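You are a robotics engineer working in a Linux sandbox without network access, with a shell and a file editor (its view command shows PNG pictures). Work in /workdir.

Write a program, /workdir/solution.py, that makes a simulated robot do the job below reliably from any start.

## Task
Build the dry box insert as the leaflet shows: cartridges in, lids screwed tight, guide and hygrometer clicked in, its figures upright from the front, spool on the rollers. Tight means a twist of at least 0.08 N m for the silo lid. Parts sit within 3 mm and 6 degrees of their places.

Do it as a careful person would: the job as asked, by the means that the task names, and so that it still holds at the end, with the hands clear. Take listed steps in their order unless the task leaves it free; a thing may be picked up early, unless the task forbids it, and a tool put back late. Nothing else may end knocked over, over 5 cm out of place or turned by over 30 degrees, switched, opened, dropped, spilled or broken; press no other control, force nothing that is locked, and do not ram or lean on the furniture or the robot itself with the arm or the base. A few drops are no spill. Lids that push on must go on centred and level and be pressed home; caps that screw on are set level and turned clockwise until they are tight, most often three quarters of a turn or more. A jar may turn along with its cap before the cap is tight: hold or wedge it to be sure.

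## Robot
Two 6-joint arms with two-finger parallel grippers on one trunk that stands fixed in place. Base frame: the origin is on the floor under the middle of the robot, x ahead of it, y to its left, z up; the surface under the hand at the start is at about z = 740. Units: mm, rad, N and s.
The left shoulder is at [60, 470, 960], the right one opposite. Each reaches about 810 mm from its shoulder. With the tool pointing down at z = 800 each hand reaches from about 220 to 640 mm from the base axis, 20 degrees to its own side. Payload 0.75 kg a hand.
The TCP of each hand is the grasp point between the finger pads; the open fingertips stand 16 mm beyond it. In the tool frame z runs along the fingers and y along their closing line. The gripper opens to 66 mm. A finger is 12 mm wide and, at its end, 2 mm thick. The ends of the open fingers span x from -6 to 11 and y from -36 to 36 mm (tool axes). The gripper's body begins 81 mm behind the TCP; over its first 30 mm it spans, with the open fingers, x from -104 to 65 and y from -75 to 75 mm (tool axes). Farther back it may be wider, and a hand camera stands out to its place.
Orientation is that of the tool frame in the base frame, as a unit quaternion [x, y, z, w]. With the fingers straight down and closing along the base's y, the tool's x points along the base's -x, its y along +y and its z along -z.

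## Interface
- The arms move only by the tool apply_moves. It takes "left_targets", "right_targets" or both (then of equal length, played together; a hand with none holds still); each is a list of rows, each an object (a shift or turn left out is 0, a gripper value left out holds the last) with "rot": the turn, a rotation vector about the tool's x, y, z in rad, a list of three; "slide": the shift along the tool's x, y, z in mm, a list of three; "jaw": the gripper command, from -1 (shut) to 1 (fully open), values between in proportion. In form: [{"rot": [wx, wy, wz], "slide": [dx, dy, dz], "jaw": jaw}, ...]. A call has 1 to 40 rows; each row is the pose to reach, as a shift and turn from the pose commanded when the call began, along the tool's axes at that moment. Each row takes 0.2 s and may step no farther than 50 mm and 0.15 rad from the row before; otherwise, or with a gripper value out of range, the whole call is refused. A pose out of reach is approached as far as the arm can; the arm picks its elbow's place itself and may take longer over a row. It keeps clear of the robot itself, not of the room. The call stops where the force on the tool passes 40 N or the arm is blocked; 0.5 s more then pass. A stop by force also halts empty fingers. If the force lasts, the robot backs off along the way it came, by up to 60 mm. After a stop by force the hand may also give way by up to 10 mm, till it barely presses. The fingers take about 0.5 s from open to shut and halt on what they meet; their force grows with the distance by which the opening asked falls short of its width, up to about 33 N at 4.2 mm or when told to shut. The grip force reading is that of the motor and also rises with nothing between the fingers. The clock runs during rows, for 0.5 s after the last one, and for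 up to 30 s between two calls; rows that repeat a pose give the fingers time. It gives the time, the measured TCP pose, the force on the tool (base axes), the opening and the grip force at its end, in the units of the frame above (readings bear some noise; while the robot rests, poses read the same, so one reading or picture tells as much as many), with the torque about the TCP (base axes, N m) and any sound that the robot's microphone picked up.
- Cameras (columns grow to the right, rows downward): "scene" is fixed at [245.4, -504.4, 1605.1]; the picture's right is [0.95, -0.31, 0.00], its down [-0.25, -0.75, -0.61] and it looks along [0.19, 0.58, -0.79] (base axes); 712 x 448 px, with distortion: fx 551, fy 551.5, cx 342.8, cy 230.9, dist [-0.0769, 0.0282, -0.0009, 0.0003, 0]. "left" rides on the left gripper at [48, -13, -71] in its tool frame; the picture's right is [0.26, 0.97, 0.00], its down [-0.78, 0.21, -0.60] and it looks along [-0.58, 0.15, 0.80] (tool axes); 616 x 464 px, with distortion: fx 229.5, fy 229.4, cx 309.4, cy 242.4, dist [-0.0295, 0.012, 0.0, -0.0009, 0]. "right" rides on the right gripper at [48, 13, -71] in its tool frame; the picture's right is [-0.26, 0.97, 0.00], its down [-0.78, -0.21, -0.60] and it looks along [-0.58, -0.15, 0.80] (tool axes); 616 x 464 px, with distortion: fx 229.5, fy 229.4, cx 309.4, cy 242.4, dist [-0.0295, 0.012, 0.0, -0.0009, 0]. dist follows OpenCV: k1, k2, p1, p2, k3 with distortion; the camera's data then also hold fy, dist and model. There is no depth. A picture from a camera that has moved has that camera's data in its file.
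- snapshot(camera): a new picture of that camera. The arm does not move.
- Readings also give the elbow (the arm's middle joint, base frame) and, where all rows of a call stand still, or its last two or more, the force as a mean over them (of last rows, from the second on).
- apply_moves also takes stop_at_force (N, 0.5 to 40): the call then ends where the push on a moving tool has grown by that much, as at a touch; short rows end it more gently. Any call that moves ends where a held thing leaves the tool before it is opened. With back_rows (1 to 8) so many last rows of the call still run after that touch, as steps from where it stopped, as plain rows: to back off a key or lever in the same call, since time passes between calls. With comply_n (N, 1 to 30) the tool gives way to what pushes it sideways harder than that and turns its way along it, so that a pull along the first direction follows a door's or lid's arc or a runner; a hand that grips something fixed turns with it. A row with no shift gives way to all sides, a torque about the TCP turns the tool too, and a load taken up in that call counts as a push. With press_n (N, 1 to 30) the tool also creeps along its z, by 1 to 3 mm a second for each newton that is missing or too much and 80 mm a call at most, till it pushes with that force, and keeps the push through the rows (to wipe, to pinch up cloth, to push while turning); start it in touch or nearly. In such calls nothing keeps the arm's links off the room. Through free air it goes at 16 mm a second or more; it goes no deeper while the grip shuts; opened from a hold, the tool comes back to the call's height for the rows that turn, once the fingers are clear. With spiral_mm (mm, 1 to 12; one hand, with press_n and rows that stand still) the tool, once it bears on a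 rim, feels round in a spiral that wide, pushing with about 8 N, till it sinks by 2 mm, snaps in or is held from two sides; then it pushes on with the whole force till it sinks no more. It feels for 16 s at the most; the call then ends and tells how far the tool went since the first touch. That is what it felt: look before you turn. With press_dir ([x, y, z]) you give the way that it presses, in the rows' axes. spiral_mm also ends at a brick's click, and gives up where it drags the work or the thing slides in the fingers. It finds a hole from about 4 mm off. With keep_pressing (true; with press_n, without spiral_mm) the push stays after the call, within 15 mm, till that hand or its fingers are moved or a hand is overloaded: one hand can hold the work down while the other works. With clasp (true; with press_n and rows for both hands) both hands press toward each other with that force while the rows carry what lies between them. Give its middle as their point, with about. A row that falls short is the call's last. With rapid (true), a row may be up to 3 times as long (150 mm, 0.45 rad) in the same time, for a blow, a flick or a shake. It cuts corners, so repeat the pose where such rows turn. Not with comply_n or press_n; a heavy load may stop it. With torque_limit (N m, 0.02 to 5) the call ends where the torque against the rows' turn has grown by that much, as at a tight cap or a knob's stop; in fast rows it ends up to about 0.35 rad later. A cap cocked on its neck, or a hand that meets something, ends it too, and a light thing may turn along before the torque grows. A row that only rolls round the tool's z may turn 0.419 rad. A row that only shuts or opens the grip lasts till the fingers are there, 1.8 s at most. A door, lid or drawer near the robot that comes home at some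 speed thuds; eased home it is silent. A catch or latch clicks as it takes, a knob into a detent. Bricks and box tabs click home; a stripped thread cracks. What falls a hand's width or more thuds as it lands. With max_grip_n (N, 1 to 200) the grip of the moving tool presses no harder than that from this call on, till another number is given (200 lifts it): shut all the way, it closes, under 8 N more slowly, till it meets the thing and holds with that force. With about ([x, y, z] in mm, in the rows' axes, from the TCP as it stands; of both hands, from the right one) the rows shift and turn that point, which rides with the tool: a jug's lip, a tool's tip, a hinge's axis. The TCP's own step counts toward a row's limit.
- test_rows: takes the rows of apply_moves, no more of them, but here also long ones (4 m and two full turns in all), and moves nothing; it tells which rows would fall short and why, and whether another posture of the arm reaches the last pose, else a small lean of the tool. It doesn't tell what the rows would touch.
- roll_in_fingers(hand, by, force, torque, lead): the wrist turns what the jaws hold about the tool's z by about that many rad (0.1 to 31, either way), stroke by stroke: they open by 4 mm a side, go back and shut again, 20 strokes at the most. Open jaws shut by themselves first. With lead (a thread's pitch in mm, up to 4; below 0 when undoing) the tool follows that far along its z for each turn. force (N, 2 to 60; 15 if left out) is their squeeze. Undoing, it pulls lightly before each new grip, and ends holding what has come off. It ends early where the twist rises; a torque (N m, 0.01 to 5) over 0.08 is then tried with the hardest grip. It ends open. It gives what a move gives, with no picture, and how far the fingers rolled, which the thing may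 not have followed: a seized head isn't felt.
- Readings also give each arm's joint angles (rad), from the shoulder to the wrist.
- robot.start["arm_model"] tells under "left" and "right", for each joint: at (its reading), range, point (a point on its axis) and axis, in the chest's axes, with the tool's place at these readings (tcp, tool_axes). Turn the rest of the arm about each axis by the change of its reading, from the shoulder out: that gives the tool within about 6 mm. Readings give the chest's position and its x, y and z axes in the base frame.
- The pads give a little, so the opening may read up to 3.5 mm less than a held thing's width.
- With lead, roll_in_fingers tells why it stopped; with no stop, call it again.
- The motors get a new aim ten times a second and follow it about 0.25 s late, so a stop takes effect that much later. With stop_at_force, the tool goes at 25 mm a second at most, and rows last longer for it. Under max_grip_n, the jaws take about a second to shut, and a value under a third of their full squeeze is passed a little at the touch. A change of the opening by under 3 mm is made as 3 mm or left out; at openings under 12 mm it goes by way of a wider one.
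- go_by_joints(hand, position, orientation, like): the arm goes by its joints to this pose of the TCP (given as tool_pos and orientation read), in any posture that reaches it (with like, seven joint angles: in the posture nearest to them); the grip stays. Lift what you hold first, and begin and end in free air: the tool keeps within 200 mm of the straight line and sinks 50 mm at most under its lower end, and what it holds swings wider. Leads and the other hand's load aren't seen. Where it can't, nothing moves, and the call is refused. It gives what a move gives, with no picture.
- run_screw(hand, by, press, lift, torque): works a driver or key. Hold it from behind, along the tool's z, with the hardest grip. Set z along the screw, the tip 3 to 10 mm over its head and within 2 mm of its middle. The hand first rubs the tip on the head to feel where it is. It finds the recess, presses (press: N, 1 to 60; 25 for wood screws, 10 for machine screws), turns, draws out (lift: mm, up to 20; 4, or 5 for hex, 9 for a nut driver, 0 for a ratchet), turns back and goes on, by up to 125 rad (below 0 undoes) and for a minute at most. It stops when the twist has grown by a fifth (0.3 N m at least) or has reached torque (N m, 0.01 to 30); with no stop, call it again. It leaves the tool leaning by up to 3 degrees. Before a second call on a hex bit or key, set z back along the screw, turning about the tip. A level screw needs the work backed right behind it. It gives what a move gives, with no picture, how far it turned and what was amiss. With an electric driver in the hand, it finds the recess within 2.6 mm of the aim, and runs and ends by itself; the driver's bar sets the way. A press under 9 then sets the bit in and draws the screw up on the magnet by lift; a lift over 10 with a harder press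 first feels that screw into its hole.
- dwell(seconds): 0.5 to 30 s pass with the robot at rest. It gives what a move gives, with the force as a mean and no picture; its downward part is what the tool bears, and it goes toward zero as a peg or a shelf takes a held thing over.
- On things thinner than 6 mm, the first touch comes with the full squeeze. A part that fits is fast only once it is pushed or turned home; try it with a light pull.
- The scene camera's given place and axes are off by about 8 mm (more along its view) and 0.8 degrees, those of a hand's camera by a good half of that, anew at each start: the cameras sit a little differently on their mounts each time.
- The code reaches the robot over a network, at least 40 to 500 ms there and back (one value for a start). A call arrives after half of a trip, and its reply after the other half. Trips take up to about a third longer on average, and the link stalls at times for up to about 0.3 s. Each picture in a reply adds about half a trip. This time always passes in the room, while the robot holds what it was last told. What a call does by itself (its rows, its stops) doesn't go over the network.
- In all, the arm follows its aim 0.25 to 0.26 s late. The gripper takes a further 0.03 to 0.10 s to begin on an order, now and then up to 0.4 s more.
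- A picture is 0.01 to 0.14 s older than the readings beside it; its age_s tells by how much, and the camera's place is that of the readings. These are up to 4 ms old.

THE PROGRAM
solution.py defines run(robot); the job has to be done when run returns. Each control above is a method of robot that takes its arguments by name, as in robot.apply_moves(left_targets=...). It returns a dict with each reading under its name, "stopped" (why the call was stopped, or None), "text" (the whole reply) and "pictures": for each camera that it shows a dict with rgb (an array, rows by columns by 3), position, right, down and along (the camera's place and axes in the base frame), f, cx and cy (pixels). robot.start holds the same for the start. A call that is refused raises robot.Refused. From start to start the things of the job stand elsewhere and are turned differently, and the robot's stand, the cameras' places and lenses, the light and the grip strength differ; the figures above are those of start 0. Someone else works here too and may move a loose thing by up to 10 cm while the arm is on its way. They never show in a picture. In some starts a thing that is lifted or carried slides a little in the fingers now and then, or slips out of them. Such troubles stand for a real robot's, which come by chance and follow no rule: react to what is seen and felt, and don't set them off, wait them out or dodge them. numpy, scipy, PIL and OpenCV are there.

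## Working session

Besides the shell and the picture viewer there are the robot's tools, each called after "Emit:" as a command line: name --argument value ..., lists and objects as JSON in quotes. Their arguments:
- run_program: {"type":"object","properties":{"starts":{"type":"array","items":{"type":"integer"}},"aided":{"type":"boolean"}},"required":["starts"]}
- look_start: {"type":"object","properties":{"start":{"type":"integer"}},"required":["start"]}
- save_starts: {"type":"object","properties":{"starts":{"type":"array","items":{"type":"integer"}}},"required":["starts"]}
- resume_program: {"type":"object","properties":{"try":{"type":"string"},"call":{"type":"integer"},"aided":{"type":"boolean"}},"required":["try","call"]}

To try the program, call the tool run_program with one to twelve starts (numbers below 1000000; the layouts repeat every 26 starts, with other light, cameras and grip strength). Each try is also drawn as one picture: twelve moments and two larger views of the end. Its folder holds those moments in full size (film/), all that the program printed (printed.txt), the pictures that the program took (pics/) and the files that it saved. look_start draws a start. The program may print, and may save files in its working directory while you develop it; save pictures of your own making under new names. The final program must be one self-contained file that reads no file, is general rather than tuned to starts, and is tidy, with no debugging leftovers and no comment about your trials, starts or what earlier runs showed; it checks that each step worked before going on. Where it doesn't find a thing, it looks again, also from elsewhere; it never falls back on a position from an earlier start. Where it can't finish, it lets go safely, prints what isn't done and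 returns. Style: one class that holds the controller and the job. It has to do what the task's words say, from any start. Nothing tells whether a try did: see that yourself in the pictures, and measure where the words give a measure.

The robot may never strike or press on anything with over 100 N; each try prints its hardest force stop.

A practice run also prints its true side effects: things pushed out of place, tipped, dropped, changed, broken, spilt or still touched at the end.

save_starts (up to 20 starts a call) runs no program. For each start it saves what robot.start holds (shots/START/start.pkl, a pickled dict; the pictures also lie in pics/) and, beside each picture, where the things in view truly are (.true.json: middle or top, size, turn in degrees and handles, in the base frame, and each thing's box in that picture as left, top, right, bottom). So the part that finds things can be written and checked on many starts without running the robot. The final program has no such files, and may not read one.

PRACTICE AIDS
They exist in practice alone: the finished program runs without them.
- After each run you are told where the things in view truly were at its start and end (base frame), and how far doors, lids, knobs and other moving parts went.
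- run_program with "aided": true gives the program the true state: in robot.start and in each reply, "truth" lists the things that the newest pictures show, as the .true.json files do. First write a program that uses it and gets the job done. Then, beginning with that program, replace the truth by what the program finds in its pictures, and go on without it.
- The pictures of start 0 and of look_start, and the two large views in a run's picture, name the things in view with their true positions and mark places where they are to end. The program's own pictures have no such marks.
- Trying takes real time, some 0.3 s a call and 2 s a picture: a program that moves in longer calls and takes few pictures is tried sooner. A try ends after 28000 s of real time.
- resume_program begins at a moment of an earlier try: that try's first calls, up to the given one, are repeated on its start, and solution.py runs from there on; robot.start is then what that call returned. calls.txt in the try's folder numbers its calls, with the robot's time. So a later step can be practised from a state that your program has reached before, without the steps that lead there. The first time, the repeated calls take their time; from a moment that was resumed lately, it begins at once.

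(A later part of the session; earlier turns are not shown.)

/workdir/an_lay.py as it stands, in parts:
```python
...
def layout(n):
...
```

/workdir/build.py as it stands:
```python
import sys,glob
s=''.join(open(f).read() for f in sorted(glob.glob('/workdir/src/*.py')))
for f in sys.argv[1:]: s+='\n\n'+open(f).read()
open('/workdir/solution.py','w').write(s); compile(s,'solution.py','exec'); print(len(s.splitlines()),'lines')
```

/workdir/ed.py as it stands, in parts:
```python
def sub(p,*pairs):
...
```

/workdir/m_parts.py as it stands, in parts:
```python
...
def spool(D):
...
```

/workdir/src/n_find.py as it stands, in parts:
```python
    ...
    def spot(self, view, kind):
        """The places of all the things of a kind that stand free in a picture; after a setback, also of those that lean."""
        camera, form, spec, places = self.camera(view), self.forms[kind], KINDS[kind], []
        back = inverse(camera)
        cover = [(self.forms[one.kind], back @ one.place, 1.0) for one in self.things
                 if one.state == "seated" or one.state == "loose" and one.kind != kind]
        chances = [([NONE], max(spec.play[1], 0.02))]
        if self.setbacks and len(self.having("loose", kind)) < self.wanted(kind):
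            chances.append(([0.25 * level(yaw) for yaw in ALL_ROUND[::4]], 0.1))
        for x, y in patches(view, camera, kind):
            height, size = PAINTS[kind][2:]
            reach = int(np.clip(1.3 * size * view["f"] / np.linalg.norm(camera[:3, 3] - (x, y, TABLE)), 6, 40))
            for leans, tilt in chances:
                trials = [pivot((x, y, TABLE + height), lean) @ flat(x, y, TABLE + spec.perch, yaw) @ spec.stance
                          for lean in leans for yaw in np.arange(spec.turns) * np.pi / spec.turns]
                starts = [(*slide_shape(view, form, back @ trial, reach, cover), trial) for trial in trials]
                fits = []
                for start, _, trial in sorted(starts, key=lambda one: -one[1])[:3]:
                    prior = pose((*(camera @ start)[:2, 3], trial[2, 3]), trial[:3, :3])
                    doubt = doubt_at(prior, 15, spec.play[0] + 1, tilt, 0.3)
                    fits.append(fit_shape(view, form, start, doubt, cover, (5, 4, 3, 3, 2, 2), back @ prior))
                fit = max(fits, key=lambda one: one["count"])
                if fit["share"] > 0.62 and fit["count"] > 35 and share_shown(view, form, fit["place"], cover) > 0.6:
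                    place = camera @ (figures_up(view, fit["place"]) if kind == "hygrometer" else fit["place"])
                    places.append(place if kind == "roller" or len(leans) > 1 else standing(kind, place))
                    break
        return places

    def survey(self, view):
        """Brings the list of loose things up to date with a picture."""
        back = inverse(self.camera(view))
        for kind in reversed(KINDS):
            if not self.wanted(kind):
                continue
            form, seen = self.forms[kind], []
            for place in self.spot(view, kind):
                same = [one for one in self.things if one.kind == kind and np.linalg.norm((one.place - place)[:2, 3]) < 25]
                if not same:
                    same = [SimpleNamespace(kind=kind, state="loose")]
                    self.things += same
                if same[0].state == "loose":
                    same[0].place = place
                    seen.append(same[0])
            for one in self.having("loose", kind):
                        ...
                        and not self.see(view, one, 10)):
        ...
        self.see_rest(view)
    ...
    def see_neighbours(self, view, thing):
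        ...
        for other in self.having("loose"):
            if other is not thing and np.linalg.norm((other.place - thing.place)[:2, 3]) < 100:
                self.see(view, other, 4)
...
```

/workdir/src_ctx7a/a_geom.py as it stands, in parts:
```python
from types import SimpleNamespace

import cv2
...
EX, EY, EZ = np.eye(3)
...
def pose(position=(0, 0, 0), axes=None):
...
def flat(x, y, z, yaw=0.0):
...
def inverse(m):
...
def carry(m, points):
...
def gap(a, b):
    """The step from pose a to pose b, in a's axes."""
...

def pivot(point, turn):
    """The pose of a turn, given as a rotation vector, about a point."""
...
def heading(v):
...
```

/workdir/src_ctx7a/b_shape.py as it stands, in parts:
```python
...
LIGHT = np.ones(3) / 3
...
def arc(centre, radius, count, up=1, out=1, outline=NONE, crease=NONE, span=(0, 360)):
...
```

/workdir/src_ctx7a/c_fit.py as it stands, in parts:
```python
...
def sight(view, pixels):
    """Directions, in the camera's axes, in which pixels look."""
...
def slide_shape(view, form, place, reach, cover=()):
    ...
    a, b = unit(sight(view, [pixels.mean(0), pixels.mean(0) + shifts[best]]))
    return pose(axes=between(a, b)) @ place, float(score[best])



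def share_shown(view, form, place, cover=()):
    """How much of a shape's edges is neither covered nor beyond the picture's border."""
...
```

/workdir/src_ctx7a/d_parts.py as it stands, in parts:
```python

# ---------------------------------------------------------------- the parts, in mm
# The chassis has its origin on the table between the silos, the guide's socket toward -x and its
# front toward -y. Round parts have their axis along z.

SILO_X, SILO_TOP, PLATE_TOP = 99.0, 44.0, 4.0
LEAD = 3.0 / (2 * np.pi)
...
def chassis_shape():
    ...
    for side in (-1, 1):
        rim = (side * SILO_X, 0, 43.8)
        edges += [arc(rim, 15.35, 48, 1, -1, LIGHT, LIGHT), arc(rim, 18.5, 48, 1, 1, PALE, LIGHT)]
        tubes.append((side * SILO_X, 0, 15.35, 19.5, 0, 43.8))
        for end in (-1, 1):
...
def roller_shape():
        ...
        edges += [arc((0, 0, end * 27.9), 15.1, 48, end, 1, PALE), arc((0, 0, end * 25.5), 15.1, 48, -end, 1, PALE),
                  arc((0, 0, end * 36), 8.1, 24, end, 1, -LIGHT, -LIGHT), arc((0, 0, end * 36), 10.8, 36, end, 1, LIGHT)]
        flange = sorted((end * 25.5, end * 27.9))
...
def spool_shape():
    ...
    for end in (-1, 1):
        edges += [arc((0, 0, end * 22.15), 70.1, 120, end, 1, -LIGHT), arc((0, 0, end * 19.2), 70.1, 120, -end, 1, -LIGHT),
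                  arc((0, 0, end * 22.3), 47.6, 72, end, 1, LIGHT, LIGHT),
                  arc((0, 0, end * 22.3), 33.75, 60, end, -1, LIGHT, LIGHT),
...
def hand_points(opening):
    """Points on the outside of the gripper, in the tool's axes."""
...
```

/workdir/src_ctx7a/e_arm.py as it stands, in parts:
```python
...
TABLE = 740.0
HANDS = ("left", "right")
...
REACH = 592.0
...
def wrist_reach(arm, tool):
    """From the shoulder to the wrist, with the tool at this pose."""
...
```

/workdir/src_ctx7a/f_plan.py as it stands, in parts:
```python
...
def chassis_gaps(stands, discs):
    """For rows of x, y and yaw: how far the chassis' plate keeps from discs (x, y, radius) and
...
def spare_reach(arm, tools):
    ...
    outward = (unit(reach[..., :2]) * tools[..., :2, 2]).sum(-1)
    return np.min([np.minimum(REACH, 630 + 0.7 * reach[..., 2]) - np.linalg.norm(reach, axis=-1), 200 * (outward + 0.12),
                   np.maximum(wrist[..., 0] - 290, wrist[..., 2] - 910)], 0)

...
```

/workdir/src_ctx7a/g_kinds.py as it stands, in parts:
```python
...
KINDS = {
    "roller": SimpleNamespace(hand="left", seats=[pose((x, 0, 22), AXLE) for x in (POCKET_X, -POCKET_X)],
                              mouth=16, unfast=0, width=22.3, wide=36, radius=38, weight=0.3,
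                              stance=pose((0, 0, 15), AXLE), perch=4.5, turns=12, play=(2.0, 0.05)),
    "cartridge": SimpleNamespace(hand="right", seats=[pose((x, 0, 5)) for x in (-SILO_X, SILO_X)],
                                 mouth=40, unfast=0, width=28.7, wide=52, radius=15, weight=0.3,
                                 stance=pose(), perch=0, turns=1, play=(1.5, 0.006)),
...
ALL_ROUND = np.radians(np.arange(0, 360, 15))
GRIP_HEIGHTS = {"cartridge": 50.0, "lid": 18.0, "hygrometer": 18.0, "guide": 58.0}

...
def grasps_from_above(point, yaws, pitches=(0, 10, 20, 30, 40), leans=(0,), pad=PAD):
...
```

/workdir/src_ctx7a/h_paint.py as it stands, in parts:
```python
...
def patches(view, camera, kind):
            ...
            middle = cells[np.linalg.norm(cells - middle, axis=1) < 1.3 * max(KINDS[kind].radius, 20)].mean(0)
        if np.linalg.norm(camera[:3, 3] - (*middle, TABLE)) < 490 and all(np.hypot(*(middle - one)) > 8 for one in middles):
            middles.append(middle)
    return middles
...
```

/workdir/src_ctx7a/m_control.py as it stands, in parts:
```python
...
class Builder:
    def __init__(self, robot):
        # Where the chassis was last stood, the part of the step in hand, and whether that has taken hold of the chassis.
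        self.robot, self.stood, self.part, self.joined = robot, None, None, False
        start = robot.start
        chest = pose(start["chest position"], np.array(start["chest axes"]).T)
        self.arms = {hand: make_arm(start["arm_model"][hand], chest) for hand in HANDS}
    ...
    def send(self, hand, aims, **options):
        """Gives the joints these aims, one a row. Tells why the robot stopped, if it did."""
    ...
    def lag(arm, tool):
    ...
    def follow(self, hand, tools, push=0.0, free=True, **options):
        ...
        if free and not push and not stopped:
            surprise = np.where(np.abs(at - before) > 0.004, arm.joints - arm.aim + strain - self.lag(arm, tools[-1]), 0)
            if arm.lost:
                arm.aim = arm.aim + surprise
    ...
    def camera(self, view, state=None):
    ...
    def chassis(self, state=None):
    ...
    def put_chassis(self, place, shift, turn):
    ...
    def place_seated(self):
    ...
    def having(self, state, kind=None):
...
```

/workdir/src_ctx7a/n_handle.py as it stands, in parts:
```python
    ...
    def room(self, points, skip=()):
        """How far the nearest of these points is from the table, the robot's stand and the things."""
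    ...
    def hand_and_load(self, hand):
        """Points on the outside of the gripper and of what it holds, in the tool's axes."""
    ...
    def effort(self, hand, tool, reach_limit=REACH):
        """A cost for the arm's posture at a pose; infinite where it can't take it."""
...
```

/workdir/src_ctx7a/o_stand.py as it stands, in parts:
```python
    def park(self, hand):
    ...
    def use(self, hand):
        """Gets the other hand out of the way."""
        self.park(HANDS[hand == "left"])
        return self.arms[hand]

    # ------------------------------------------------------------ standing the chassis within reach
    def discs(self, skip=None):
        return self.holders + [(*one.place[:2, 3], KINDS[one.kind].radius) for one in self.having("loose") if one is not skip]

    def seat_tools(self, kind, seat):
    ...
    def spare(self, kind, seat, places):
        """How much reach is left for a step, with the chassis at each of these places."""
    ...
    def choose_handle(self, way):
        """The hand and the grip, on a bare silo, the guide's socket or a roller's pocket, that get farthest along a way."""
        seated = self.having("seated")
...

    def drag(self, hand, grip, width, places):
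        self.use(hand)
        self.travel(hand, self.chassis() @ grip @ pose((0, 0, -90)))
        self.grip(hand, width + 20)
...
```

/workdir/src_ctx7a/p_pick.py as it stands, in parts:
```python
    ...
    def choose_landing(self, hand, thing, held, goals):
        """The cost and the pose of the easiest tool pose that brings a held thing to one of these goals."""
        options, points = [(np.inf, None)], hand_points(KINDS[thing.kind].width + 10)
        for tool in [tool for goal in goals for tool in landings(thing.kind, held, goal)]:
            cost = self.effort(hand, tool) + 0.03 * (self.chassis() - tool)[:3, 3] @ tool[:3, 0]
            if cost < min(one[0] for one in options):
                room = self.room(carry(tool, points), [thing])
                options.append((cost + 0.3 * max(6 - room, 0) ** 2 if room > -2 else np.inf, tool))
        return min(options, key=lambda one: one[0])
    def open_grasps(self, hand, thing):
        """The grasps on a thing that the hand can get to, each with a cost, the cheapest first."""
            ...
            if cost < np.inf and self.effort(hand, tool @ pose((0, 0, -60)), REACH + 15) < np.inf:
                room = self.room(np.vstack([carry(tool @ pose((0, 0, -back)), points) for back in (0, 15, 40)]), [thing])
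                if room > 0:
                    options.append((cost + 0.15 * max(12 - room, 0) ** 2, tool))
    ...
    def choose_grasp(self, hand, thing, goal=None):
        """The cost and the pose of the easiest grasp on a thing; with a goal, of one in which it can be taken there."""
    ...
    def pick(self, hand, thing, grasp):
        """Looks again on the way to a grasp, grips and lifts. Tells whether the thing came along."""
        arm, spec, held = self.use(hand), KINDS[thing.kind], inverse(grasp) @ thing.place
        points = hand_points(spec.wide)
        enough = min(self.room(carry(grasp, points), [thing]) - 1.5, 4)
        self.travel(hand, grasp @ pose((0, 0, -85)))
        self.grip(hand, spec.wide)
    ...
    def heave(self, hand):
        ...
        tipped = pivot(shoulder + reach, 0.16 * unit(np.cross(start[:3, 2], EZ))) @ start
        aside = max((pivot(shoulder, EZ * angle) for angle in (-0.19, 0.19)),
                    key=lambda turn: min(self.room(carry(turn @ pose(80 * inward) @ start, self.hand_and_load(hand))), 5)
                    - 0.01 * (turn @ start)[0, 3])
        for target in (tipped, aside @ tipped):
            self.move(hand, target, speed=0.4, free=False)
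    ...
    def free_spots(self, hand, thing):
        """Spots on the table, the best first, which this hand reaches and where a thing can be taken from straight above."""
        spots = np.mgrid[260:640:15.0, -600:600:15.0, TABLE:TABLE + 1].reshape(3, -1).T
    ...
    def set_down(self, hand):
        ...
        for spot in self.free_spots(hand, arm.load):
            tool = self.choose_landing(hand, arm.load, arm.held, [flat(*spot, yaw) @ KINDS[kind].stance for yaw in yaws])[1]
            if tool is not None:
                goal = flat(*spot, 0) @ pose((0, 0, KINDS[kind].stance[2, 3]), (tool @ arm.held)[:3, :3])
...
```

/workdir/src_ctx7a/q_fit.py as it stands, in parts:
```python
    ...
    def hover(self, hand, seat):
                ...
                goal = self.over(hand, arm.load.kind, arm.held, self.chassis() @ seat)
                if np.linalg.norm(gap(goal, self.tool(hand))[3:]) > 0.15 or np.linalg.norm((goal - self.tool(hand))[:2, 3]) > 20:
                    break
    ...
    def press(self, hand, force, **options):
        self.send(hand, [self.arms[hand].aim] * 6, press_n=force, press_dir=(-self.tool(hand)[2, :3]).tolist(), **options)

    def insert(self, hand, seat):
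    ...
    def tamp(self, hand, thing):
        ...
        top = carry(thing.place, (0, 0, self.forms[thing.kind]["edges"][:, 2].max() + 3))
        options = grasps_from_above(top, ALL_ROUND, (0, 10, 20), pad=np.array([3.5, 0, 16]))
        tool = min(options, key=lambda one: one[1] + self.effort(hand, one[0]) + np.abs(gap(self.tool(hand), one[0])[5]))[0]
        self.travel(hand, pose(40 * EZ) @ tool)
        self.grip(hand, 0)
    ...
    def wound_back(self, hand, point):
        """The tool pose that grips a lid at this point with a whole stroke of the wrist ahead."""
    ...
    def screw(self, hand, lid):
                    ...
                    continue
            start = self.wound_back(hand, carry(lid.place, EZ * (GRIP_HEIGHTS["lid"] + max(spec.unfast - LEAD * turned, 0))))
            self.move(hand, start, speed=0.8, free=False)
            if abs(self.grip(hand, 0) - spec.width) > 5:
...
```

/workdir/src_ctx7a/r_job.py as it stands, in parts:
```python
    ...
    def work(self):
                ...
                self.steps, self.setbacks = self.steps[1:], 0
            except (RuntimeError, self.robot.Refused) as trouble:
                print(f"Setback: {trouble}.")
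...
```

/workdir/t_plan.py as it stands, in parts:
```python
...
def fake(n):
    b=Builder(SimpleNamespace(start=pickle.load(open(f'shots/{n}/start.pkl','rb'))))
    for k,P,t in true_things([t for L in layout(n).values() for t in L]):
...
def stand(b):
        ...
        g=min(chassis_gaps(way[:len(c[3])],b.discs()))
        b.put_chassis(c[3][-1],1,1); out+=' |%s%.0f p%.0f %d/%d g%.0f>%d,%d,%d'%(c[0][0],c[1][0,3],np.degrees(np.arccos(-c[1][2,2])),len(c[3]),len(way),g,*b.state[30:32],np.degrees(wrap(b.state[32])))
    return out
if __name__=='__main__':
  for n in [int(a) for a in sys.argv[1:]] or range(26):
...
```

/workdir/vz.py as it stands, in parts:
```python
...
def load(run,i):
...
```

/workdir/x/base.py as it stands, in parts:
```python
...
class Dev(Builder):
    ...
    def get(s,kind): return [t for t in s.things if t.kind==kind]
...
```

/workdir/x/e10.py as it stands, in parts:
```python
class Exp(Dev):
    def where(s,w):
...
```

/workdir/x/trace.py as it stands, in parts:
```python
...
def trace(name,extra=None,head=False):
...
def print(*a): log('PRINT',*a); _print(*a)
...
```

```bash
cd /workdir && nproc && python3 - <<'E'
from ed import sub
sub('src/g_kinds.py',('mouth=40, unfast=0, width=28.7','mouth=40, unfast=3, width=28.7'),('{"cartridge": 50.0,','{"cartridge": 46.0,'))
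sub('src/p_pick.py',('room = self.room(carry(tool, points), [thing])\n                options.append((cost + 0.3','room = self.room(carry(tool, points) + spec.unfast * EZ, [thing])\n                options.append((cost + 0.3'),
('''        options, points = [(np.inf, None)], hand_points(KINDS[thing.kind].width + 10)
''','''        spec = KINDS[thing.kind]
        options, points = [(np.inf, None)], hand_points(spec.width + 10)
'''))
sub('src/n_find.py',('1.009','1.007'))
E
python3 - <<'E'
import os; os.chdir('/workdir')
from an_lay import *
for n in range(26):
    T=layout(n); f=lambda k:' '.join('%d,%d'%tuple(t['centre'][:2]) for t in T.get(k,[]))
    print(n,'ch',f('insert chassis'),int(T['insert chassis'][0]['yaw']),'| rest',f('roller rest'),'| sp',f('sample spool'),'| c',f('desiccant cartridge'),'| l',f('silo lid'),'| h',f('hygrometer'))
E
```

```text
2
0 ch 383,-19 171 | rest 487,308 | sp 617,385 | c 605,-23 373,-190 | l 506,-173 622,-282 | h 653,-200
1 ch 468,-37 22 | rest 519,230 | sp 673,336 | c 500,-205 525,-304 | l 561,-199 600,-334 | h 715,-229
2 ch 436,-102 -96 | rest 452,208 | sp 715,94 | c 607,-178 453,-361 | l 674,-225 553,-416 | h 680,-357
3 ch 574,6 169 | rest 503,250 | sp 696,248 | c 558,-142 359,-201 | l 601,-218 631,-335 | h 686,-188
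4 ch 445,104 -159 | rest 379,336 | sp 710,365 | c 582,-75 468,-124 | l 564,-137 467,-194 | h 635,-202
5 ch 466,-110 170 | rest 436,236 | sp 610,145 | c 490,-238 490,-319 | l 581,-256 667,-356 | h 673,-259
6 ch 488,6 -129 | rest 559,317 | sp 717,240 | c 450,-218 506,-298 | l 533,-194 583,-292 | h 688,-233
7 ch 366,13 -30 | rest 427,302 | sp 641,314 | c 417,-193 489,-229 | l 563,-184 662,-282 | h 623,-102
8 ch 535,-41 16 | rest 374,232 | sp 604,293 | c 462,-261 402,-230 | l 581,-199 593,-291 | h 666,-243
9 ch 370,14 -99 | rest 473,301 | sp 617,222 | c 522,-136 477,-259 | l 601,-210 680,-198 | h 672,-120
10 ch 528,-32 -8 | rest 412,168 | sp 624,230 | c 489,-287 415,-302 | l 638,-314 691,-391 | h 599,-235
11 ch 536,28 -167 | rest 421,259 | sp 616,279 | c 477,-111 373,-139 | l 472,-201 528,-298 | h 698,-214
12 ch 536,-56 176 | rest 402,162 | sp 612,237 | c 565,-177 443,-298 | l 539,-264 625,-383 | h 635,-196
13 ch 417,109 -166 | rest 456,341 | sp 601,322 | c 464,-23 466,-223 | l 634,-144 530,-199 | h 560,-87
14 ch 527,32 71 | rest 435,321 | sp 692,284 | c 382,-165 442,-268 | l 577,-197 536,-307 | h 698,-253
15 ch 536,-36 166 | rest 400,291 | sp 617,326 | c 435,-222 494,-204 | l 580,-198 553,-336 | h 679,-243
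16 ch 527,-140 180 | rest 354,156 | sp 698,121 | c 417,-249 470,-264 | l 547,-261 482,-349 | h 695,-266
17 ch 548,-5 26 | rest 383,232 | sp 622,211 | c 433,-218 505,-231 | l 601,-224 477,-323 | h 729,-242
18 ch 519,17 -33 | rest 422,254 | sp 597,342 | c 443,-200 408,-269 | l 542,-164 511,-321 | h 704,-242
19 ch 537,-69 -19 | rest 500,157 | sp 676,208 | c 466,-247 363,-281 | l 554,-266 561,-407 | h 669,-232
20 ch 531,-55 -16 | rest 443,313 | sp 626,330 | c 449,-213 451,-274 | l 579,-220 567,-297 | h 668,-241
21 ch 360,-64 19 | rest 536,221 | sp 673,118 | c 620,-170 371,-261 | l 464,-277 609,-436 | h 692,-231
22 ch 404,-72 -99 | rest 463,188 | sp 597,77 | c 542,-210 378,-295 | l 454,-297 600,-332 | h 617,-203
23 ch 538,52 -179 | rest 470,318 | sp 599,284 | c 527,-93 346,-156 | l 528,-172 527,-318 | h 665,-243
24 ch 443,46 147 | rest  | sp 575,327 | c 469,-155 405,-200 | l 562,-141 533,-229 | h 668,-197
25 ch 512,-12 6 | rest 345,176 | sp 589,312 | c 451,-132 380,-257 | l 582,-172 510,-228 | h 664,-210
```

```bash
cd /workdir && cat > t_syn.py <<'E'
from t_plan import *
def synth(seed):
    g=np.random.default_rng(seed)
    while True:
        n=int(g.choice([k for k in range(26) if k!=24])); T=layout(n)
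        if len(T.get('silo lid',[]))<2 or len(T.get('desiccant cartridge',[]))<2: continue
        j=lambda t,s=25:np.array(t['centre'][:2])+g.normal(0,s,2)
        C=flat(*j(T['insert chassis'][0],30),740,g.uniform(-np.pi,np.pi))@pose((18.5,27,0))
        r=flat(*j(T['roller rest'][0]),740,np.radians(g.uniform(-126,-50))); sp=j(T['sample spool'][0]); sp[0]=min(sp[0],720)
        items=[('spool',flat(*sp,745,np.radians(g.uniform(-125,-53)))@KINDS['spool'].stance)]
        items+=[('roller',r@pose((x,0,4.5))@KINDS['roller'].stance) for x in(-5,50)]+[('guide',r@pose((-58,0,4)))]
        for k,nm in(('cartridge','desiccant cartridge'),('lid','silo lid'),('hygrometer','hygrometer')):
            for t in T[nm]:
                p=j(t); p[0]=min(p[0],735); items.append((k,flat(*p,740,g.uniform(-3,3))))
        D=[(*P[:2,3],KINDS[k].radius if not KINDS[k].perch or k=='spool' else 48) for k,P in items]
        ok=chassis_gaps(np.array([[*C[:2,3],heading(C[:3,0])]]),D)[0]>15
        for a in range(len(D)):
            for c in range(a):
                if not(a in(1,2,3) and c in(1,2,3)) and np.hypot(D[a][0]-D[c][0],D[a][1]-D[c][1])<D[a][2]+D[c][2]+18: ok=False
        if ok: break
    b=Builder(SimpleNamespace(start=pickle.load(open(f'shots/{n}/start.pkl','rb')))); b.put_chassis(C,1,1)
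    b.things+=[SimpleNamespace(kind=k,place=P,state='loose') for k,P in items]+[SimpleNamespace(kind='rest',place=r,state='idle')]
    b.holders=[(*t.place[:2,3],48) for t in b.things if t.kind in KINDS and KINDS[t.kind].perch]
    return b
def plan(b):
    out=stand(b); bad='NOH' in out
    while b.steps:
        kind,seat=b.steps[0]; h=KINDS[kind].hand
        if b.spare(kind,seat,b.chassis())<0: out+=stand(b)
        opts=sorted([(*b.choose_grasp(h,t,b.chassis()@seat),t) for t in b.having('loose',kind)],key=lambda o:o[0])
        c,g,t=opts[0]
        if g is not None: out+=' %s%.0f'%(kind[0],c if kind=='spool' else np.degrees(np.arccos(-g[2,2])))
        else:
            o=sorted([(b.choose_grasp(hh,t)[0]+1000*(hh!=h),i) for hh in HANDS for i,t in enumerate(b.having('loose',kind))])[0]; t=b.having('loose',kind)[o[1]]
            out+=' %s:%s'%(kind[0],'stage' if o[0]<1000 else 'other' if o[0]<np.inf else 'NONE@%d,%d,%d'%(*t.place[:2,3],np.degrees(heading(t.place[:3,2]))))
            if kind=='spool': out+=' SPOOLSTAGE'
        b.steps=b.steps[1:]; t.state='seated'; t.seat=seat; b.place_seated()
    return out
if __name__=='__main__':
  for s in range(int(sys.argv[1]),int(sys.argv[2])):
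    b=synth(s); print(s,'%d,%d,%d'%(*b.state[30:32],np.degrees(b.state[32])),plan(b),flush=True)
E
export OMP_NUM_THREADS=1 OPENBLAS_NUM_THREADS=1; (timeout 560 python3 t_syn.py 0 60 > /tmp/s1.txt 2>&1 &) ; timeout 560 python3 t_syn.py 60 120 > /tmp/s2.txt 2>&1; sleep 5; cat /tmp/s1.txt /tmp/s2.txt | wc -l; cat /tmp/s1.txt /tmp/s2.txt | grep -E "NO|g-|g[0-5]>|other|SPOOL|Trace|Error" | cut -c1-220
```

```text
87
0 340,-73,-174  |r96 p0 15/15 g21>370,-28,-34 r0 r20 c0 c10 l0 l0 h30 g10 s:NONE@696,100,32 SPOOLSTAGE
1 534,18,161  |l40 p10 19/21 g22>354,14,-58 |l-96 p0 3/3 g11>354,0,-38 r0 r20 c0 c0 l0 l0 h:NONE@730,-188,0 g10 s7
18 388,-65,-57  |l-96 p0 4/4 g29>373,-20,-37 r0 r20 c0 c0 l0 l0 h40 g10 s:NONE@653,103,32 SPOOLSTAGE
29 368,-93,135  |r-96 p0 17/17 g25>383,-33,-24 r0 r20 c0 c20 l0 l:stage h10 g10 s:NONE@720,27,4 SPOOLSTAGE
30 458,-98,33  |r-96 p0 8/8 g38>383,-23,-36 r0 r20 c0 c20 l0 l:stage h20 g10 s:NONE@720,97,7 SPOOLSTAGE
35 432,-86,160  |r96 p0 17/17 g30>372,-26,-39 r0 r20 c0 c0 l0 l:stage h10 g10 s:NONE@713,106,23 SPOOLSTAGE
60 414,102,176  |l-96 p0 16/16 g5>354,12,-33 r0 r20 c0 c30 l0 l:stage h20 g10 s6
81 553,48,92  |l40 p10 20/20 g2>358,3,-37 r0 r20 c0 c0 l0 l0 h40 g10 s9
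```

```bash
cd /workdir && cat > t_moved.py <<'E'
import glob,re,numpy as np
for d in sorted(glob.glob('runs/0[1-3]*')):
    try: L=open(d+'/trace.txt').read().splitlines()
    except OSError: continue
    for l in L:
        m=re.match(r'\s*see v\d+ (\w+)@\[(.*?)\] -> False .*TRUTH \[(.*?)\] tilt (\d+)',l)
        if m:
            a=np.array(m[2].split(),float)[:2]; b=np.array(m[3].split(','),float)[:2]; S=np.array([60,470 if m[1] in('roller','guide','spool') else -470])
            if 15<np.linalg.norm(a-b)<120: print(d[5:],m[1],a,b,'moved %.0f  r %.0f -> %.0f'%(np.linalg.norm(a-b),np.linalg.norm(a-S),np.linalg.norm(b-S)))
E
python3 t_moved.py; grep -h "pick *-> False" runs/02[2-9]*/trace.txt | wc -l
```

```text
018_start27 lid [ 597. -337.] [ 555. -309.] moved 50  r 553 -> 521
019_start16 cartridge [ 418. -253.] [ 470. -264.] moved 53  r 419 -> 459
019_start2 hygrometer [ 690. -356.] [ 633. -414.] moved 81  r 640 -> 576
019_start2 spool [574. 404.] [544. 408.] moved 30  r 518 -> 488
019_start2 spool [530. 419.] [496. 426.] moved 35  r 473 -> 438
019_start21 spool [618. 436.] [613. 467.] moved 31  r 559 -> 553
022_start41 lid [ 579. -197.] [ 524. -235.] moved 67  r 586 -> 520
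022_start46 cartridge [ 446. -219.] [ 451. -274.] moved 55  r 460 -> 437
022_start49 lid [ 530. -322.] [ 604. -305.] moved 76  r 493 -> 568
023_start43 lid [ 492. -314.] [ 530. -301.] moved 40  r 459 -> 499
023_start55 lid [ 636. -330.] [ 626. -424.] moved 95  r 593 -> 568
023_start60 cartridge [ 405. -233.] [ 462. -261.] moved 64  r 419 -> 453
023_start61 lid [ 597. -214.] [ 605. -284.] moved 70  r 595 -> 576
024_start55 hygrometer [ 691. -182.] [ 651. -148.] moved 52  r 694 -> 673
024_start55 spool [377. -20.] [ 327. -119.] moved 111  r 584 -> 647
024_start66 cartridge [ 439. -271.] [ 476. -324.] moved 65  r 428 -> 441
025_start70 cartridge [ 407. -270.] [ 337. -302.] moved 77  r 401 -> 324
025_start73 cartridge [ 368. -261.] [ 366. -329.] moved 68  r 372 -> 337
026_start73 cartridge [ 368. -261.] [ 318. -256.] moved 50  r 372 -> 335
027_start125 hygrometer [ 691. -231.] [ 681. -165.] moved 67  r 675 -> 692
027_start78 spool [361. -28.] [377. -12.] moved 23  r 582 -> 577
027_start88 spool [371.  -7.] [391.  25.] moved 38  r 569 -> 555
027_start88 spool [371.  -7.] [353. -19.] moved 22  r 569 -> 570
027_start93 spool [373. -29.] [396.  -6.] moved 33  r 589 -> 583
027_start93 spool [373. -29.] [419.  28.] moved 73  r 589 -> 569
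028_start88 cartridge [ 489. -287.] [ 537. -222.] moved 81  r 466 -> 538
029_start96 cartridge [ 443. -201.] [ 503. -189.] moved 61  r 468 -> 525
029_start97 lid [ 557. -267.] [ 486. -198.] moved 99  r 537 -> 505
28
```

```bash
cd /workdir && cat > t_m.py <<'E'
from t_plan import *
for n in range(26):
    b=fake(n); out='%d chest %s'%(n,np.round(b.robot.start['chest position']))
    b.put_chassis(flat(370,-25,740,-0.6),1,1)
    for k in('spool','hygrometer'):
        h=KINDS[k].hand
        for t in b.having('loose',k):
            o=b.open_grasps(h,t); out+=' | %s n=%d minreach %.0f'%(k,len(o),min([np.linalg.norm(wrist_reach(b.arms[h],g)) for c,g in o],default=0))
    if n in(1,2,3,4,6,14,16,17,18,21,22): print(out)
E
python3 t_m.py
```

```text
1 chest [ -0.   0. 960.] | spool n=10 minreach 435 | hygrometer n=10 minreach 557
2 chest [ -0.   0. 960.] | spool n=4 minreach 561 | hygrometer n=34 minreach 490
3 chest [ -0.  -0. 960.] | spool n=7 minreach 504 | hygrometer n=13 minreach 547
4 chest [ -0.  -0. 960.] | spool n=10 minreach 466 | hygrometer n=33 minreach 494
6 chest [ -0.   0. 960.] | spool n=9 minreach 506 | hygrometer n=18 minreach 531
14 chest [ -0.   0. 960.] | spool n=10 minreach 466 | hygrometer n=18 minreach 532
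16 chest [ -0.   0. 960.] | spool n=10 minreach 533 | hygrometer n=22 minreach 524
17 chest [  0.  -0. 960.] | spool n=10 minreach 458 | hygrometer n=8 minreach 564
18 chest [  0.  -0. 960.] | spool n=10 minreach 362 | hygrometer n=16 minreach 542
21 chest [ -0.   0. 960.] | spool n=2 minreach 562 | hygrometer n=13 minreach 540
22 chest [  0.  -0. 960.] | spool n=10 minreach 472 | hygrometer n=25 minreach 485
```

```bash
cd /workdir && cat t_scr.sh; cat > t_tw.py <<'E'
import glob,re,sys,numpy as np
for d in sorted(sum([glob.glob('runs/'+a+'*') for a in sys.argv[1:]],[])):
    try: T=open(d+'/trace.txt').read()
    except OSError: continue
    out=[]
    for blk in T.split('TIGHTEN')[1:]:
        blk=blk.split('tighten ')[0]+'tighten '+blk.split('tighten ')[1].split('\n')[0]
        tw=[float(x) for x in re.findall(r'twist +-> (\S+)',blk)]
        out.append(('T' if '-> True' in blk.split('tighten ')[1] else 'f')+'%d['%len(tw)+' '.join('%d'%round(100*x) for x in tw[-5:])+']')
    print(d[5:],*out)
E
python3 t_tw.py 028 029
```

```text
for d in runs/$1*; do awk -v d=${d##*start} '/SCREW/{printf "\n%s ",d; s=1} /torque grew/{printf "row%s ",$5} /twist/{t=t sprintf("%d ",$4*100)} s&&/FAR/{printf "FAR "} /^ *tighten/{$1=$1; printf "(%s) %s %s %s| ",t,$3,$5,substr($0,index($0,"F[")); t=""} s&&/SITS/{s=2} s==2&&/see_chassis/{printf "%s", substr($0,index($0,"/")+4); s=0} /BUILD/{s=0}' $d/trace.txt; done | cut -c1-170; echo
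028_start78 f0[] T0[] T0[]
028_start79 T0[] T0[]
028_start81 T0[] T0[]
028_start82 T0[] T0[]
028_start83 f0[] T0[] T0[]
028_start84 T0[] T0[]
028_start88 T0[] T0[]
028_start93 T0[] T0[]
029_start85 T0[] f0[] f0[] T0[]
029_start86 T0[] T0[]
029_start87 T0[] T0[]
029_start89 T0[] T0[]
029_start90 T0[] T0[]
029_start91 T0[] T0[]
029_start92 T0[] T0[]
029_start95 T0[] T0[]
029_start96 T0[] T0[]
029_start97 T0[] T0[]
```

```bash
cd /workdir && grep -A14 TIGHTEN runs/029_start86/trace.txt | head -30 | cut -c1-120; sh t_scr.sh 029
```

```text
  TIGHTEN right  #162 t324
   twist right -> -0.15  
   twist right -> -0.02  
   twist right -> 0.13  
   twist right -> 0.29  
  tighten  -> True  roll 1.71 F[-0. -1.  8.]
  FAR right [ 1.1  4.1 12.6] at [298.  26. 867.]
 SITS right lid@[302.  30. 776.] [-99.   0.  36.] 0  #168 t332
  see_chassis v52 -> True 0.69/349 [-0.7 -8.9 -2.1]
  see v52 lid@[298.  26. 776.] 3 0.10 (3 0.04) -> True 0.86/101 [-99.   0.  36.]
 sits  -> True   TRUE[-99.5  -0.6  36. ] y91 t0
BUILD lid [99.  0. 36.]  #169 t332
 PICK right lid@[ 586. -201.  743.] [ 587. -201.  769.]  #169 t332
  see v53 lid@[ 586. -201.  743.] -> True 0.76/89 
  see v54 lid@[ 586. -200.  743.] -> True 0.77/90 
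--
  TIGHTEN right  #204 t430
   twist right -> -0.03  
   twist right -> 0.15  
   twist right -> 0.28  
  tighten  -> True  roll 1.75 F[ 3.  4. -0.]
  FAR right [ 0.9  3.5 11. ] at [455. -88. 873.]
 SITS right lid@[458. -89. 776.] [99.  0. 36.] 0  #209 t436
  see_chassis v60 -> True 0.76/252 [-2.1 -0.6 -1.1]
  see v60 lid@[455. -90. 776.] 3 0.10 (3 0.04) -> True 0.85/99 [99.  0. 36.]
 sits  -> True   TRUE[98.8  0.1 36. ] y-156 t0 TRUE[-99.   0.  36.] y91 t0
BUILD hygrometer [  0. -68.   5.]  #210 t436
 PICK right hygrometer@[ 672. -245.  743.] [ 670. -245.  769.]  #210 t436
  see v61 hygrometer@[ 672. -245.  743.] -> True 1.00/142 
 pick  -> False  open 60.3 pitch 30

85 row31 (2 13 33 ) True 1.53 F[ 1. 1. 13.]| FAR  [-0.5 -1.3  0.9]
85 row14 (1 3 1 4 3 2 3 ) False -1.72 F[-8. -9. 8.]| FAR row25 (-1 2 7 3 4 4 2 ) False -1.07 F[-0. -0. 8.]| FAR row32 (1 15 37 ) True -0.81 F[-9. -9. 12.]| FAR  [-1.3 -0.
86 row34 (-15 -2 13 28 ) True 1.71 F[-0. -1. 8.]| FAR  [-0.7 -8.9 -2.1]
86 row34 (-3 15 28 ) True 1.75 F[ 3. 4. -0.]| FAR  [-2.1 -0.6 -1.1]
87 row33 (2 24 36 ) True 1.67 F[ 0. -1. 12.]| FAR  [-0.2 -2.6  1.2]
87 row35 (-13 -4 9 13 30 ) True 1.81 F[ 1. 2. -2.]| FAR  [-2.5  1.6 -3.7]
89 row37 FAR (-17 -2 12 26 ) True 1.95 F[ 4. 11. -1.]| FAR [0. 0. 0.]
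89 row30 (-13 12 16 16 14 14 23 20 23 22 10 27 ) True 1.66 F[-3. -4. 8.]| FAR  [-0.1 -3.  -1.5]
90 row31 (-11 2 17 16 12 16 25 ) True 1.68 F[-3. -9. 7.]| FAR  [ 0.2 -1.7  0.6]
90 row36 (-13 -2 18 32 ) True 1.83 F[10. 9. 1.]| FAR  [-1.6  0.7  0.2]
91 FAR row32 FAR (-7 15 17 19 17 11 16 20 31 ) True 1.77 F[-1. -4. 7.]| FAR  [0. 0. 0.]
91 row28 (-2 9 13 15 16 16 19 18 18 17 17 18 31 ) True 1.59 F[-0. -0. 0.]| FAR  [-0.2 -0.8 -0.7]
92 FAR row33 (-8 15 19 43 ) True 1.67 F[-3. -7. 8.]| FAR  [ 0.2 -2.   0.9]
92 row34 (-4 16 23 53 ) True 1.67 F[-6. -7. 8.]| FAR  [ 0.6 -1.  -1.2]
95 row33 (2 21 33 ) True 1.71 F[-3. -9. 7.]| FAR  [-1.  -1.4  0.5]
95 row32 (1 20 27 ) True 1.63 F[-6. -6. 6.]| FAR  [-0.6 -1.7 -1.2]
96 FAR FAR row33 FAR (-22 -3 12 23 24 21 9 19 27 ) True 1.77 F[2. 5. 0.]| FAR  [-0.9 -6.9  2.4]
96 row36 (-19 -3 10 16 31 ) True 1.82 F[10. 9. -0.]| FAR  [-1.5 -3.4 -1.2]
97 FAR FAR row35 FAR (-5 12 26 ) True 1.84 F[-1. -2. -0.]| FAR  [ -0.  -15.3  -5.1]
97 row33 (-16 5 16 31 ) True 1.69 F[ 2. 1. 14.]| FAR  [ 0.   1.3 -2.5]
```

```bash
cd /workdir && python3 build.py && cat > t_lint.py <<'E'
import ast,re,collections
s=open('solution.py').read(); t=ast.parse(s)
for i,l in enumerate(s.splitlines(),1):
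    if len(l)>120: print(i,len(l),l.strip()[:60])
    if l!=l.rstrip(): print('trailing',i)
words=collections.Counter(re.findall(r'[A-Za-z_]\w*',s))
for n in ast.walk(t):
    if isinstance(n,(ast.FunctionDef,ast.ClassDef)) and words[n.name]<2: print('unused def',n.name)
    if isinstance(n,ast.FunctionDef):
        st={x.id for x in ast.walk(n) if isinstance(x,ast.Name) and isinstance(x.ctx,ast.Store)}|{a.arg for a in n.args.args}
        ld={x.id for x in ast.walk(n) if isinstance(x,ast.Name) and isinstance(x.ctx,ast.Load)}
        for u in st-ld-{'_','self'}: print('unused local',n.name,u)
for n in t.body:
    if isinstance(n,ast.Assign):
        for x in ast.walk(n.targets[0]):
            if isinstance(x,ast.Name) and words[x.id]<2: print('unused const',x.id)
L=s.splitlines()
for i,l in enumerate(L):
    if i>2 and l.startswith(('def ','class ','# ------')) and not (L[i-1]=='' and L[i-2]=='' and L[i-3]!='') and not L[i-1].startswith('#') and not L[i-2].startswith('#'): print('spacing',i+1,l[:40])
    if l.startswith(('    def ','    # ------')) and not (L[i-1]=='' and L[i-2]!='') and not L[i-1].strip().startswith(('@','class','"""')): print('spacing',i+1,l[:40])
E
python3 t_lint.py
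```

```text
1813 lines
409 121 arc((0, 0, end * 36), 8.1, 24, end, 1, -LIGHT, -LIGHT), arc(
419 123 edges += [arc((0, 0, end * 22.15), 70.1, 120, end, 1, -LIGHT
605 121 return np.min([np.minimum(REACH, 630 + 0.7 * reach[..., 2]) 
782 124 if np.linalg.norm(camera[:3, 3] - (*middle, TABLE)) < 490 an
813 121 # Where the chassis was last stood, the part of the step in 
899 121 surprise = np.where(np.abs(at - before) > 0.004, arm.joints 
1111 124 """The places of all the things of a kind that stand free in
1146 123 same = [one for one in self.things if one.kind == kind and n
1269 126 return self.holders + [(*one.place[:2, 3], KINDS[one.kind].r
1306 124 """The hand and the grip, on a bare silo, the guide's socket
1383 121 room = self.room(np.vstack([carry(tool @ pose((0, 0, -back))
1448 121 key=lambda turn: min(self.room(carry(turn @ pose(80 * inward
1496 125 """Spots on the table, the best first, which this hand reach
1510 124 tool = self.choose_landing(hand, arm.load, arm.held, [flat(*
1551 129 if np.linalg.norm(gap(goal, self.tool(hand))[3:]) > 0.15 or 
1559 122 self.send(hand, [self.arms[hand].aim] * 6, press_n=force, pr
1669 124 tool = min(options, key=lambda one: one[1] + self.effort(han
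1712 125 start = self.wound_back(hand, carry(lid.place, EZ * (GRIP_HE
unused def run
unused def __init__
unused local pick arm
unused const SILO_TOP
spacing 334 def share_shown(view, form, place, cover
spacing 339 # --------------------------------------
```

```bash
cd /workdir && python3 - <<'E'
from ed import sub
sub('src/a_geom.py',('from types import SimpleNamespace\n','''"""Builds the dry box insert in the leaflet's order: rollers, cartridges, lids, hygrometer, guide, spool.

The hands' cameras find the parts by their colours and place them by fitting edge models. Each picture of
the chassis also teaches a Kalman filter how far the arms are from where they read. The chassis is slid to
where both arms reach its seats; then each part is taken, put in, made fast and checked by sight.
Lengths are in mm, angles in rad unless said otherwise, and poses are 4 x 4 matrices in the base frame.
"""
from types import SimpleNamespace
'''))
sub('src/c_fit.py',('float(score[best])\n\n\n\ndef','float(score[best])\n\n\ndef'))
sub('src/d_parts.py',('\n# ---------------------------------------------------------------- the parts','\n\n# ---------------------------------------------------------------- the parts'),
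('SILO_X, SILO_TOP, PLATE_TOP = 99.0, 44.0, 4.0','SILO_X, SILO_TOP, PLATE_TOP = 99.0, 43.8, 4.0'),
('rim = (side * SILO_X, 0, 43.8)','rim = (side * SILO_X, 0, SILO_TOP)'),('15.35, 19.5, 0, 43.8))','15.35, 19.5, 0, SILO_TOP))'),
('''                  arc((0, 0, end * 36), 8.1, 24, end, 1, -LIGHT, -LIGHT), arc((0, 0, end * 36), 10.8, 36, end, 1, LIGHT)]''',
'''                  arc((0, 0, end * 36), 8.1, 24, end, 1, -LIGHT, -LIGHT),
                  arc((0, 0, end * 36), 10.8, 36, end, 1, LIGHT)]'''),
('''120, end, 1, -LIGHT), arc((0, 0, end * 19.2)''','''120, end, 1, -LIGHT),
                  arc((0, 0, end * 19.2)'''))
sub('src/f_plan.py',('''    return np.min([np.minimum(REACH, 630 + 0.7 * reach[..., 2]) - np.linalg.norm(reach, axis=-1), 200 * (outward + 0.12),
                   np.maximum(wrist[..., 0] - 290, wrist[..., 2] - 910)], 0)''',
'''    return np.min([np.minimum(REACH, 630 + 0.7 * reach[..., 2]) - np.linalg.norm(reach, axis=-1),
                   np.maximum(wrist[..., 0] - 290, wrist[..., 2] - 910), 200 * (outward + 0.12)], 0)'''))
sub('src/h_paint.py',('''        if np.linalg.norm(camera[:3, 3] - (*middle, TABLE)) < 490 and all(np.hypot(*(middle - one)) > 8 for one in middles):
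''','''        near = np.linalg.norm(camera[:3, 3] - (*middle, TABLE)) < 490
        if near and all(np.hypot(*(middle - one)) > 8 for one in middles):
'''))
sub('src/m_control.py',('''        # Where the chassis was last stood, the part of the step in hand, and whether that has taken hold of the chassis.
        self.robot, self.stood, self.part, self.joined = robot, None, None, False
        start = robot.start
''','''        self.robot, start = robot, robot.start
        # Where the chassis was last stood, the present step's part, and whether that has taken hold of the chassis.
        self.stood, self.part, self.joined = None, None, False
'''),
('''            surprise = np.where(np.abs(at - before) > 0.004, arm.joints - arm.aim + strain - self.lag(arm, tools[-1]), 0)
''','''            surprise = (arm.joints - arm.aim + strain - self.lag(arm, tools[-1])) * (np.abs(at - before) > 0.004)
'''))
sub('src/n_find.py',('''"""The places of all the things of a kind that stand free in a picture; after a setback, also of those that lean."""''',
'''"""The places of the things of a kind that stand free in a picture; after a setback, also of leaning ones."""'''),
('''                same = [one for one in self.things if one.kind == kind and np.linalg.norm((one.place - place)[:2, 3]) < 25]
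''','''                same = [one for one in self.things if one.kind == kind and beside(one.place, place) < 25]
'''),
('np.linalg.norm((other.place - thing.place)[:2, 3]) < 100','beside(other.place, thing.place) < 100'))
sub('src/a_geom.py',('def pivot(point, turn):','''def beside(a, b):
    """How far two poses are apart, seen from above."""
    return np.linalg.norm((a - b)[:2, 3])


def pivot(point, turn):'''))
sub('src/o_stand.py',('''        return self.holders + [(*one.place[:2, 3], KINDS[one.kind].radius) for one in self.having("loose") if one is not skip]
''','''        """What stands on the table beside the chassis, each as x, y and radius."""
        loose = [one for one in self.having("loose") if one is not skip]
        return self.holders + [(*one.place[:2, 3], KINDS[one.kind].radius) for one in loose]
'''),
('''"""The hand and the grip, on a bare silo, the guide's socket or a roller's pocket, that get farthest along a way."""''',
'''"""The hand and the grip (on a bare silo, the socket or a roller's pocket) that get farthest along a way."""'''),
('''    def drag(self, hand, grip, width, places):
''','''    def drag(self, hand, grip, width, places):
        """Slides the chassis over the table through these places."""
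'''))
sub('src/p_pick.py',('''                room = self.room(np.vstack([carry(tool @ pose((0, 0, -back)), points) for back in (0, 15, 40)]), [thing])
''','''                swept = np.vstack([carry(tool, points - back * EZ) for back in (0, 15, 40)])
                room = self.room(swept, [thing])
'''),
('''        arm, spec, held = self.use(hand), KINDS[thing.kind], inverse(grasp) @ thing.place
        points = hand_points(spec.wide)
        enough = min(self.room(carry(grasp, points), [thing]) - 1.5, 4)
''','''        spec, held = KINDS[thing.kind], inverse(grasp) @ thing.place
        points = hand_points(spec.wide)
        enough = min(self.room(carry(grasp, points), [thing]) - 1.5, 4)
        self.use(hand)
'''),
('''        aside = max((pivot(shoulder, EZ * angle) for angle in (-0.19, 0.19)),
                    key=lambda turn: min(self.room(carry(turn @ pose(80 * inward) @ start, self.hand_and_load(hand))), 5)
                    - 0.01 * (turn @ start)[0, 3])
''','''        drawn_in = carry(pose(80 * inward) @ start, self.hand_and_load(hand))
        aside = max((pivot(shoulder, EZ * angle) for angle in (-0.19, 0.19)),
                    key=lambda turn: min(self.room(carry(turn, drawn_in)), 5) - 0.01 * (turn @ start)[0, 3])
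'''),
('''"""Spots on the table, the best first, which this hand reaches and where a thing can be taken from straight above."""''',
'''"""Spots on the table, the best first, that this hand reaches and where a thing can be taken from above."""'''),
('''            tool = self.choose_landing(hand, arm.load, arm.held, [flat(*spot, yaw) @ KINDS[kind].stance for yaw in yaws])[1]
''','''            goals = [flat(*spot, yaw) @ KINDS[kind].stance for yaw in yaws]
            tool = self.choose_landing(hand, arm.load, arm.held, goals)[1]
'''))
sub('src/n_handle.py',('''        self.park(HANDS[hand == "left"])
        return self.arms[hand]
''','''        self.park(HANDS[hand == "left"])
'''))
sub('src/q_fit.py',('or np.linalg.norm((goal - self.tool(hand))[:2, 3]) > 20:','or beside(goal, self.tool(hand)) > 20:'),
('''        self.send(hand, [self.arms[hand].aim] * 6, press_n=force, press_dir=(-self.tool(hand)[2, :3]).tolist(), **options)
''','''        down = -self.tool(hand)[2, :3]
        self.send(hand, [self.arms[hand].aim] * 6, press_n=force, press_dir=down.tolist(), **options)
'''),
('''        options = grasps_from_above(top, ALL_ROUND, (0, 10, 20), pad=np.array([3.5, 0, 16]))
        tool = min(options, key=lambda one: one[1] + self.effort(hand, one[0]) + np.abs(gap(self.tool(hand), one[0])[5]))[0]
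''','''        options = [(cost + self.effort(hand, tool) + abs(gap(self.tool(hand), tool)[5]), tool)
                   for tool, cost in grasps_from_above(top, ALL_ROUND, (0, 10, 20), pad=np.array([3.5, 0, 16]))]
        tool = min(options, key=lambda one: one[0])[1]
'''),
('''            start = self.wound_back(hand, carry(lid.place, EZ * (GRIP_HEIGHTS["lid"] + max(spec.unfast - LEAD * turned, 0))))
''','''            height = GRIP_HEIGHTS["lid"] + max(spec.unfast - LEAD * turned, 0)
            start = self.wound_back(hand, carry(lid.place, height * EZ))
'''))
sub('src/r_job.py',('except (RuntimeError, self.robot.Refused)','except (RuntimeError, ValueError, self.robot.Refused)'))
E
grep -n "= self.use\|self.use(.*)\." src/*.py; python3 build.py; python3 t_lint.py; python3 build.py x/trace.py
```

```text
1834 lines
1572 129 if np.linalg.norm(gap(goal, self.tool(hand))[3:]) > 0.15 or 
1580 122 self.send(hand, [self.arms[hand].aim] * 6, press_n=force, pr
1690 124 tool = min(options, key=lambda one: one[1] + self.effort(han
1733 125 start = self.wound_back(hand, carry(lid.place, EZ * (GRIP_HE
unused def run
unused def __init__
1934 linesTraceback (most recent call last):
  File "<stdin>", line 86, in <module>
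  File "/workdir/ed.py", line 4, in sub
    assert s.count(a)>=1,(p,a); s=s.replace(a,b)
           ^^^^^^^^^^^^^
AssertionError: ('src/n_handle.py', '        self.park(HANDS[hand == "left"])\n        return self.arms[hand]\n')
```

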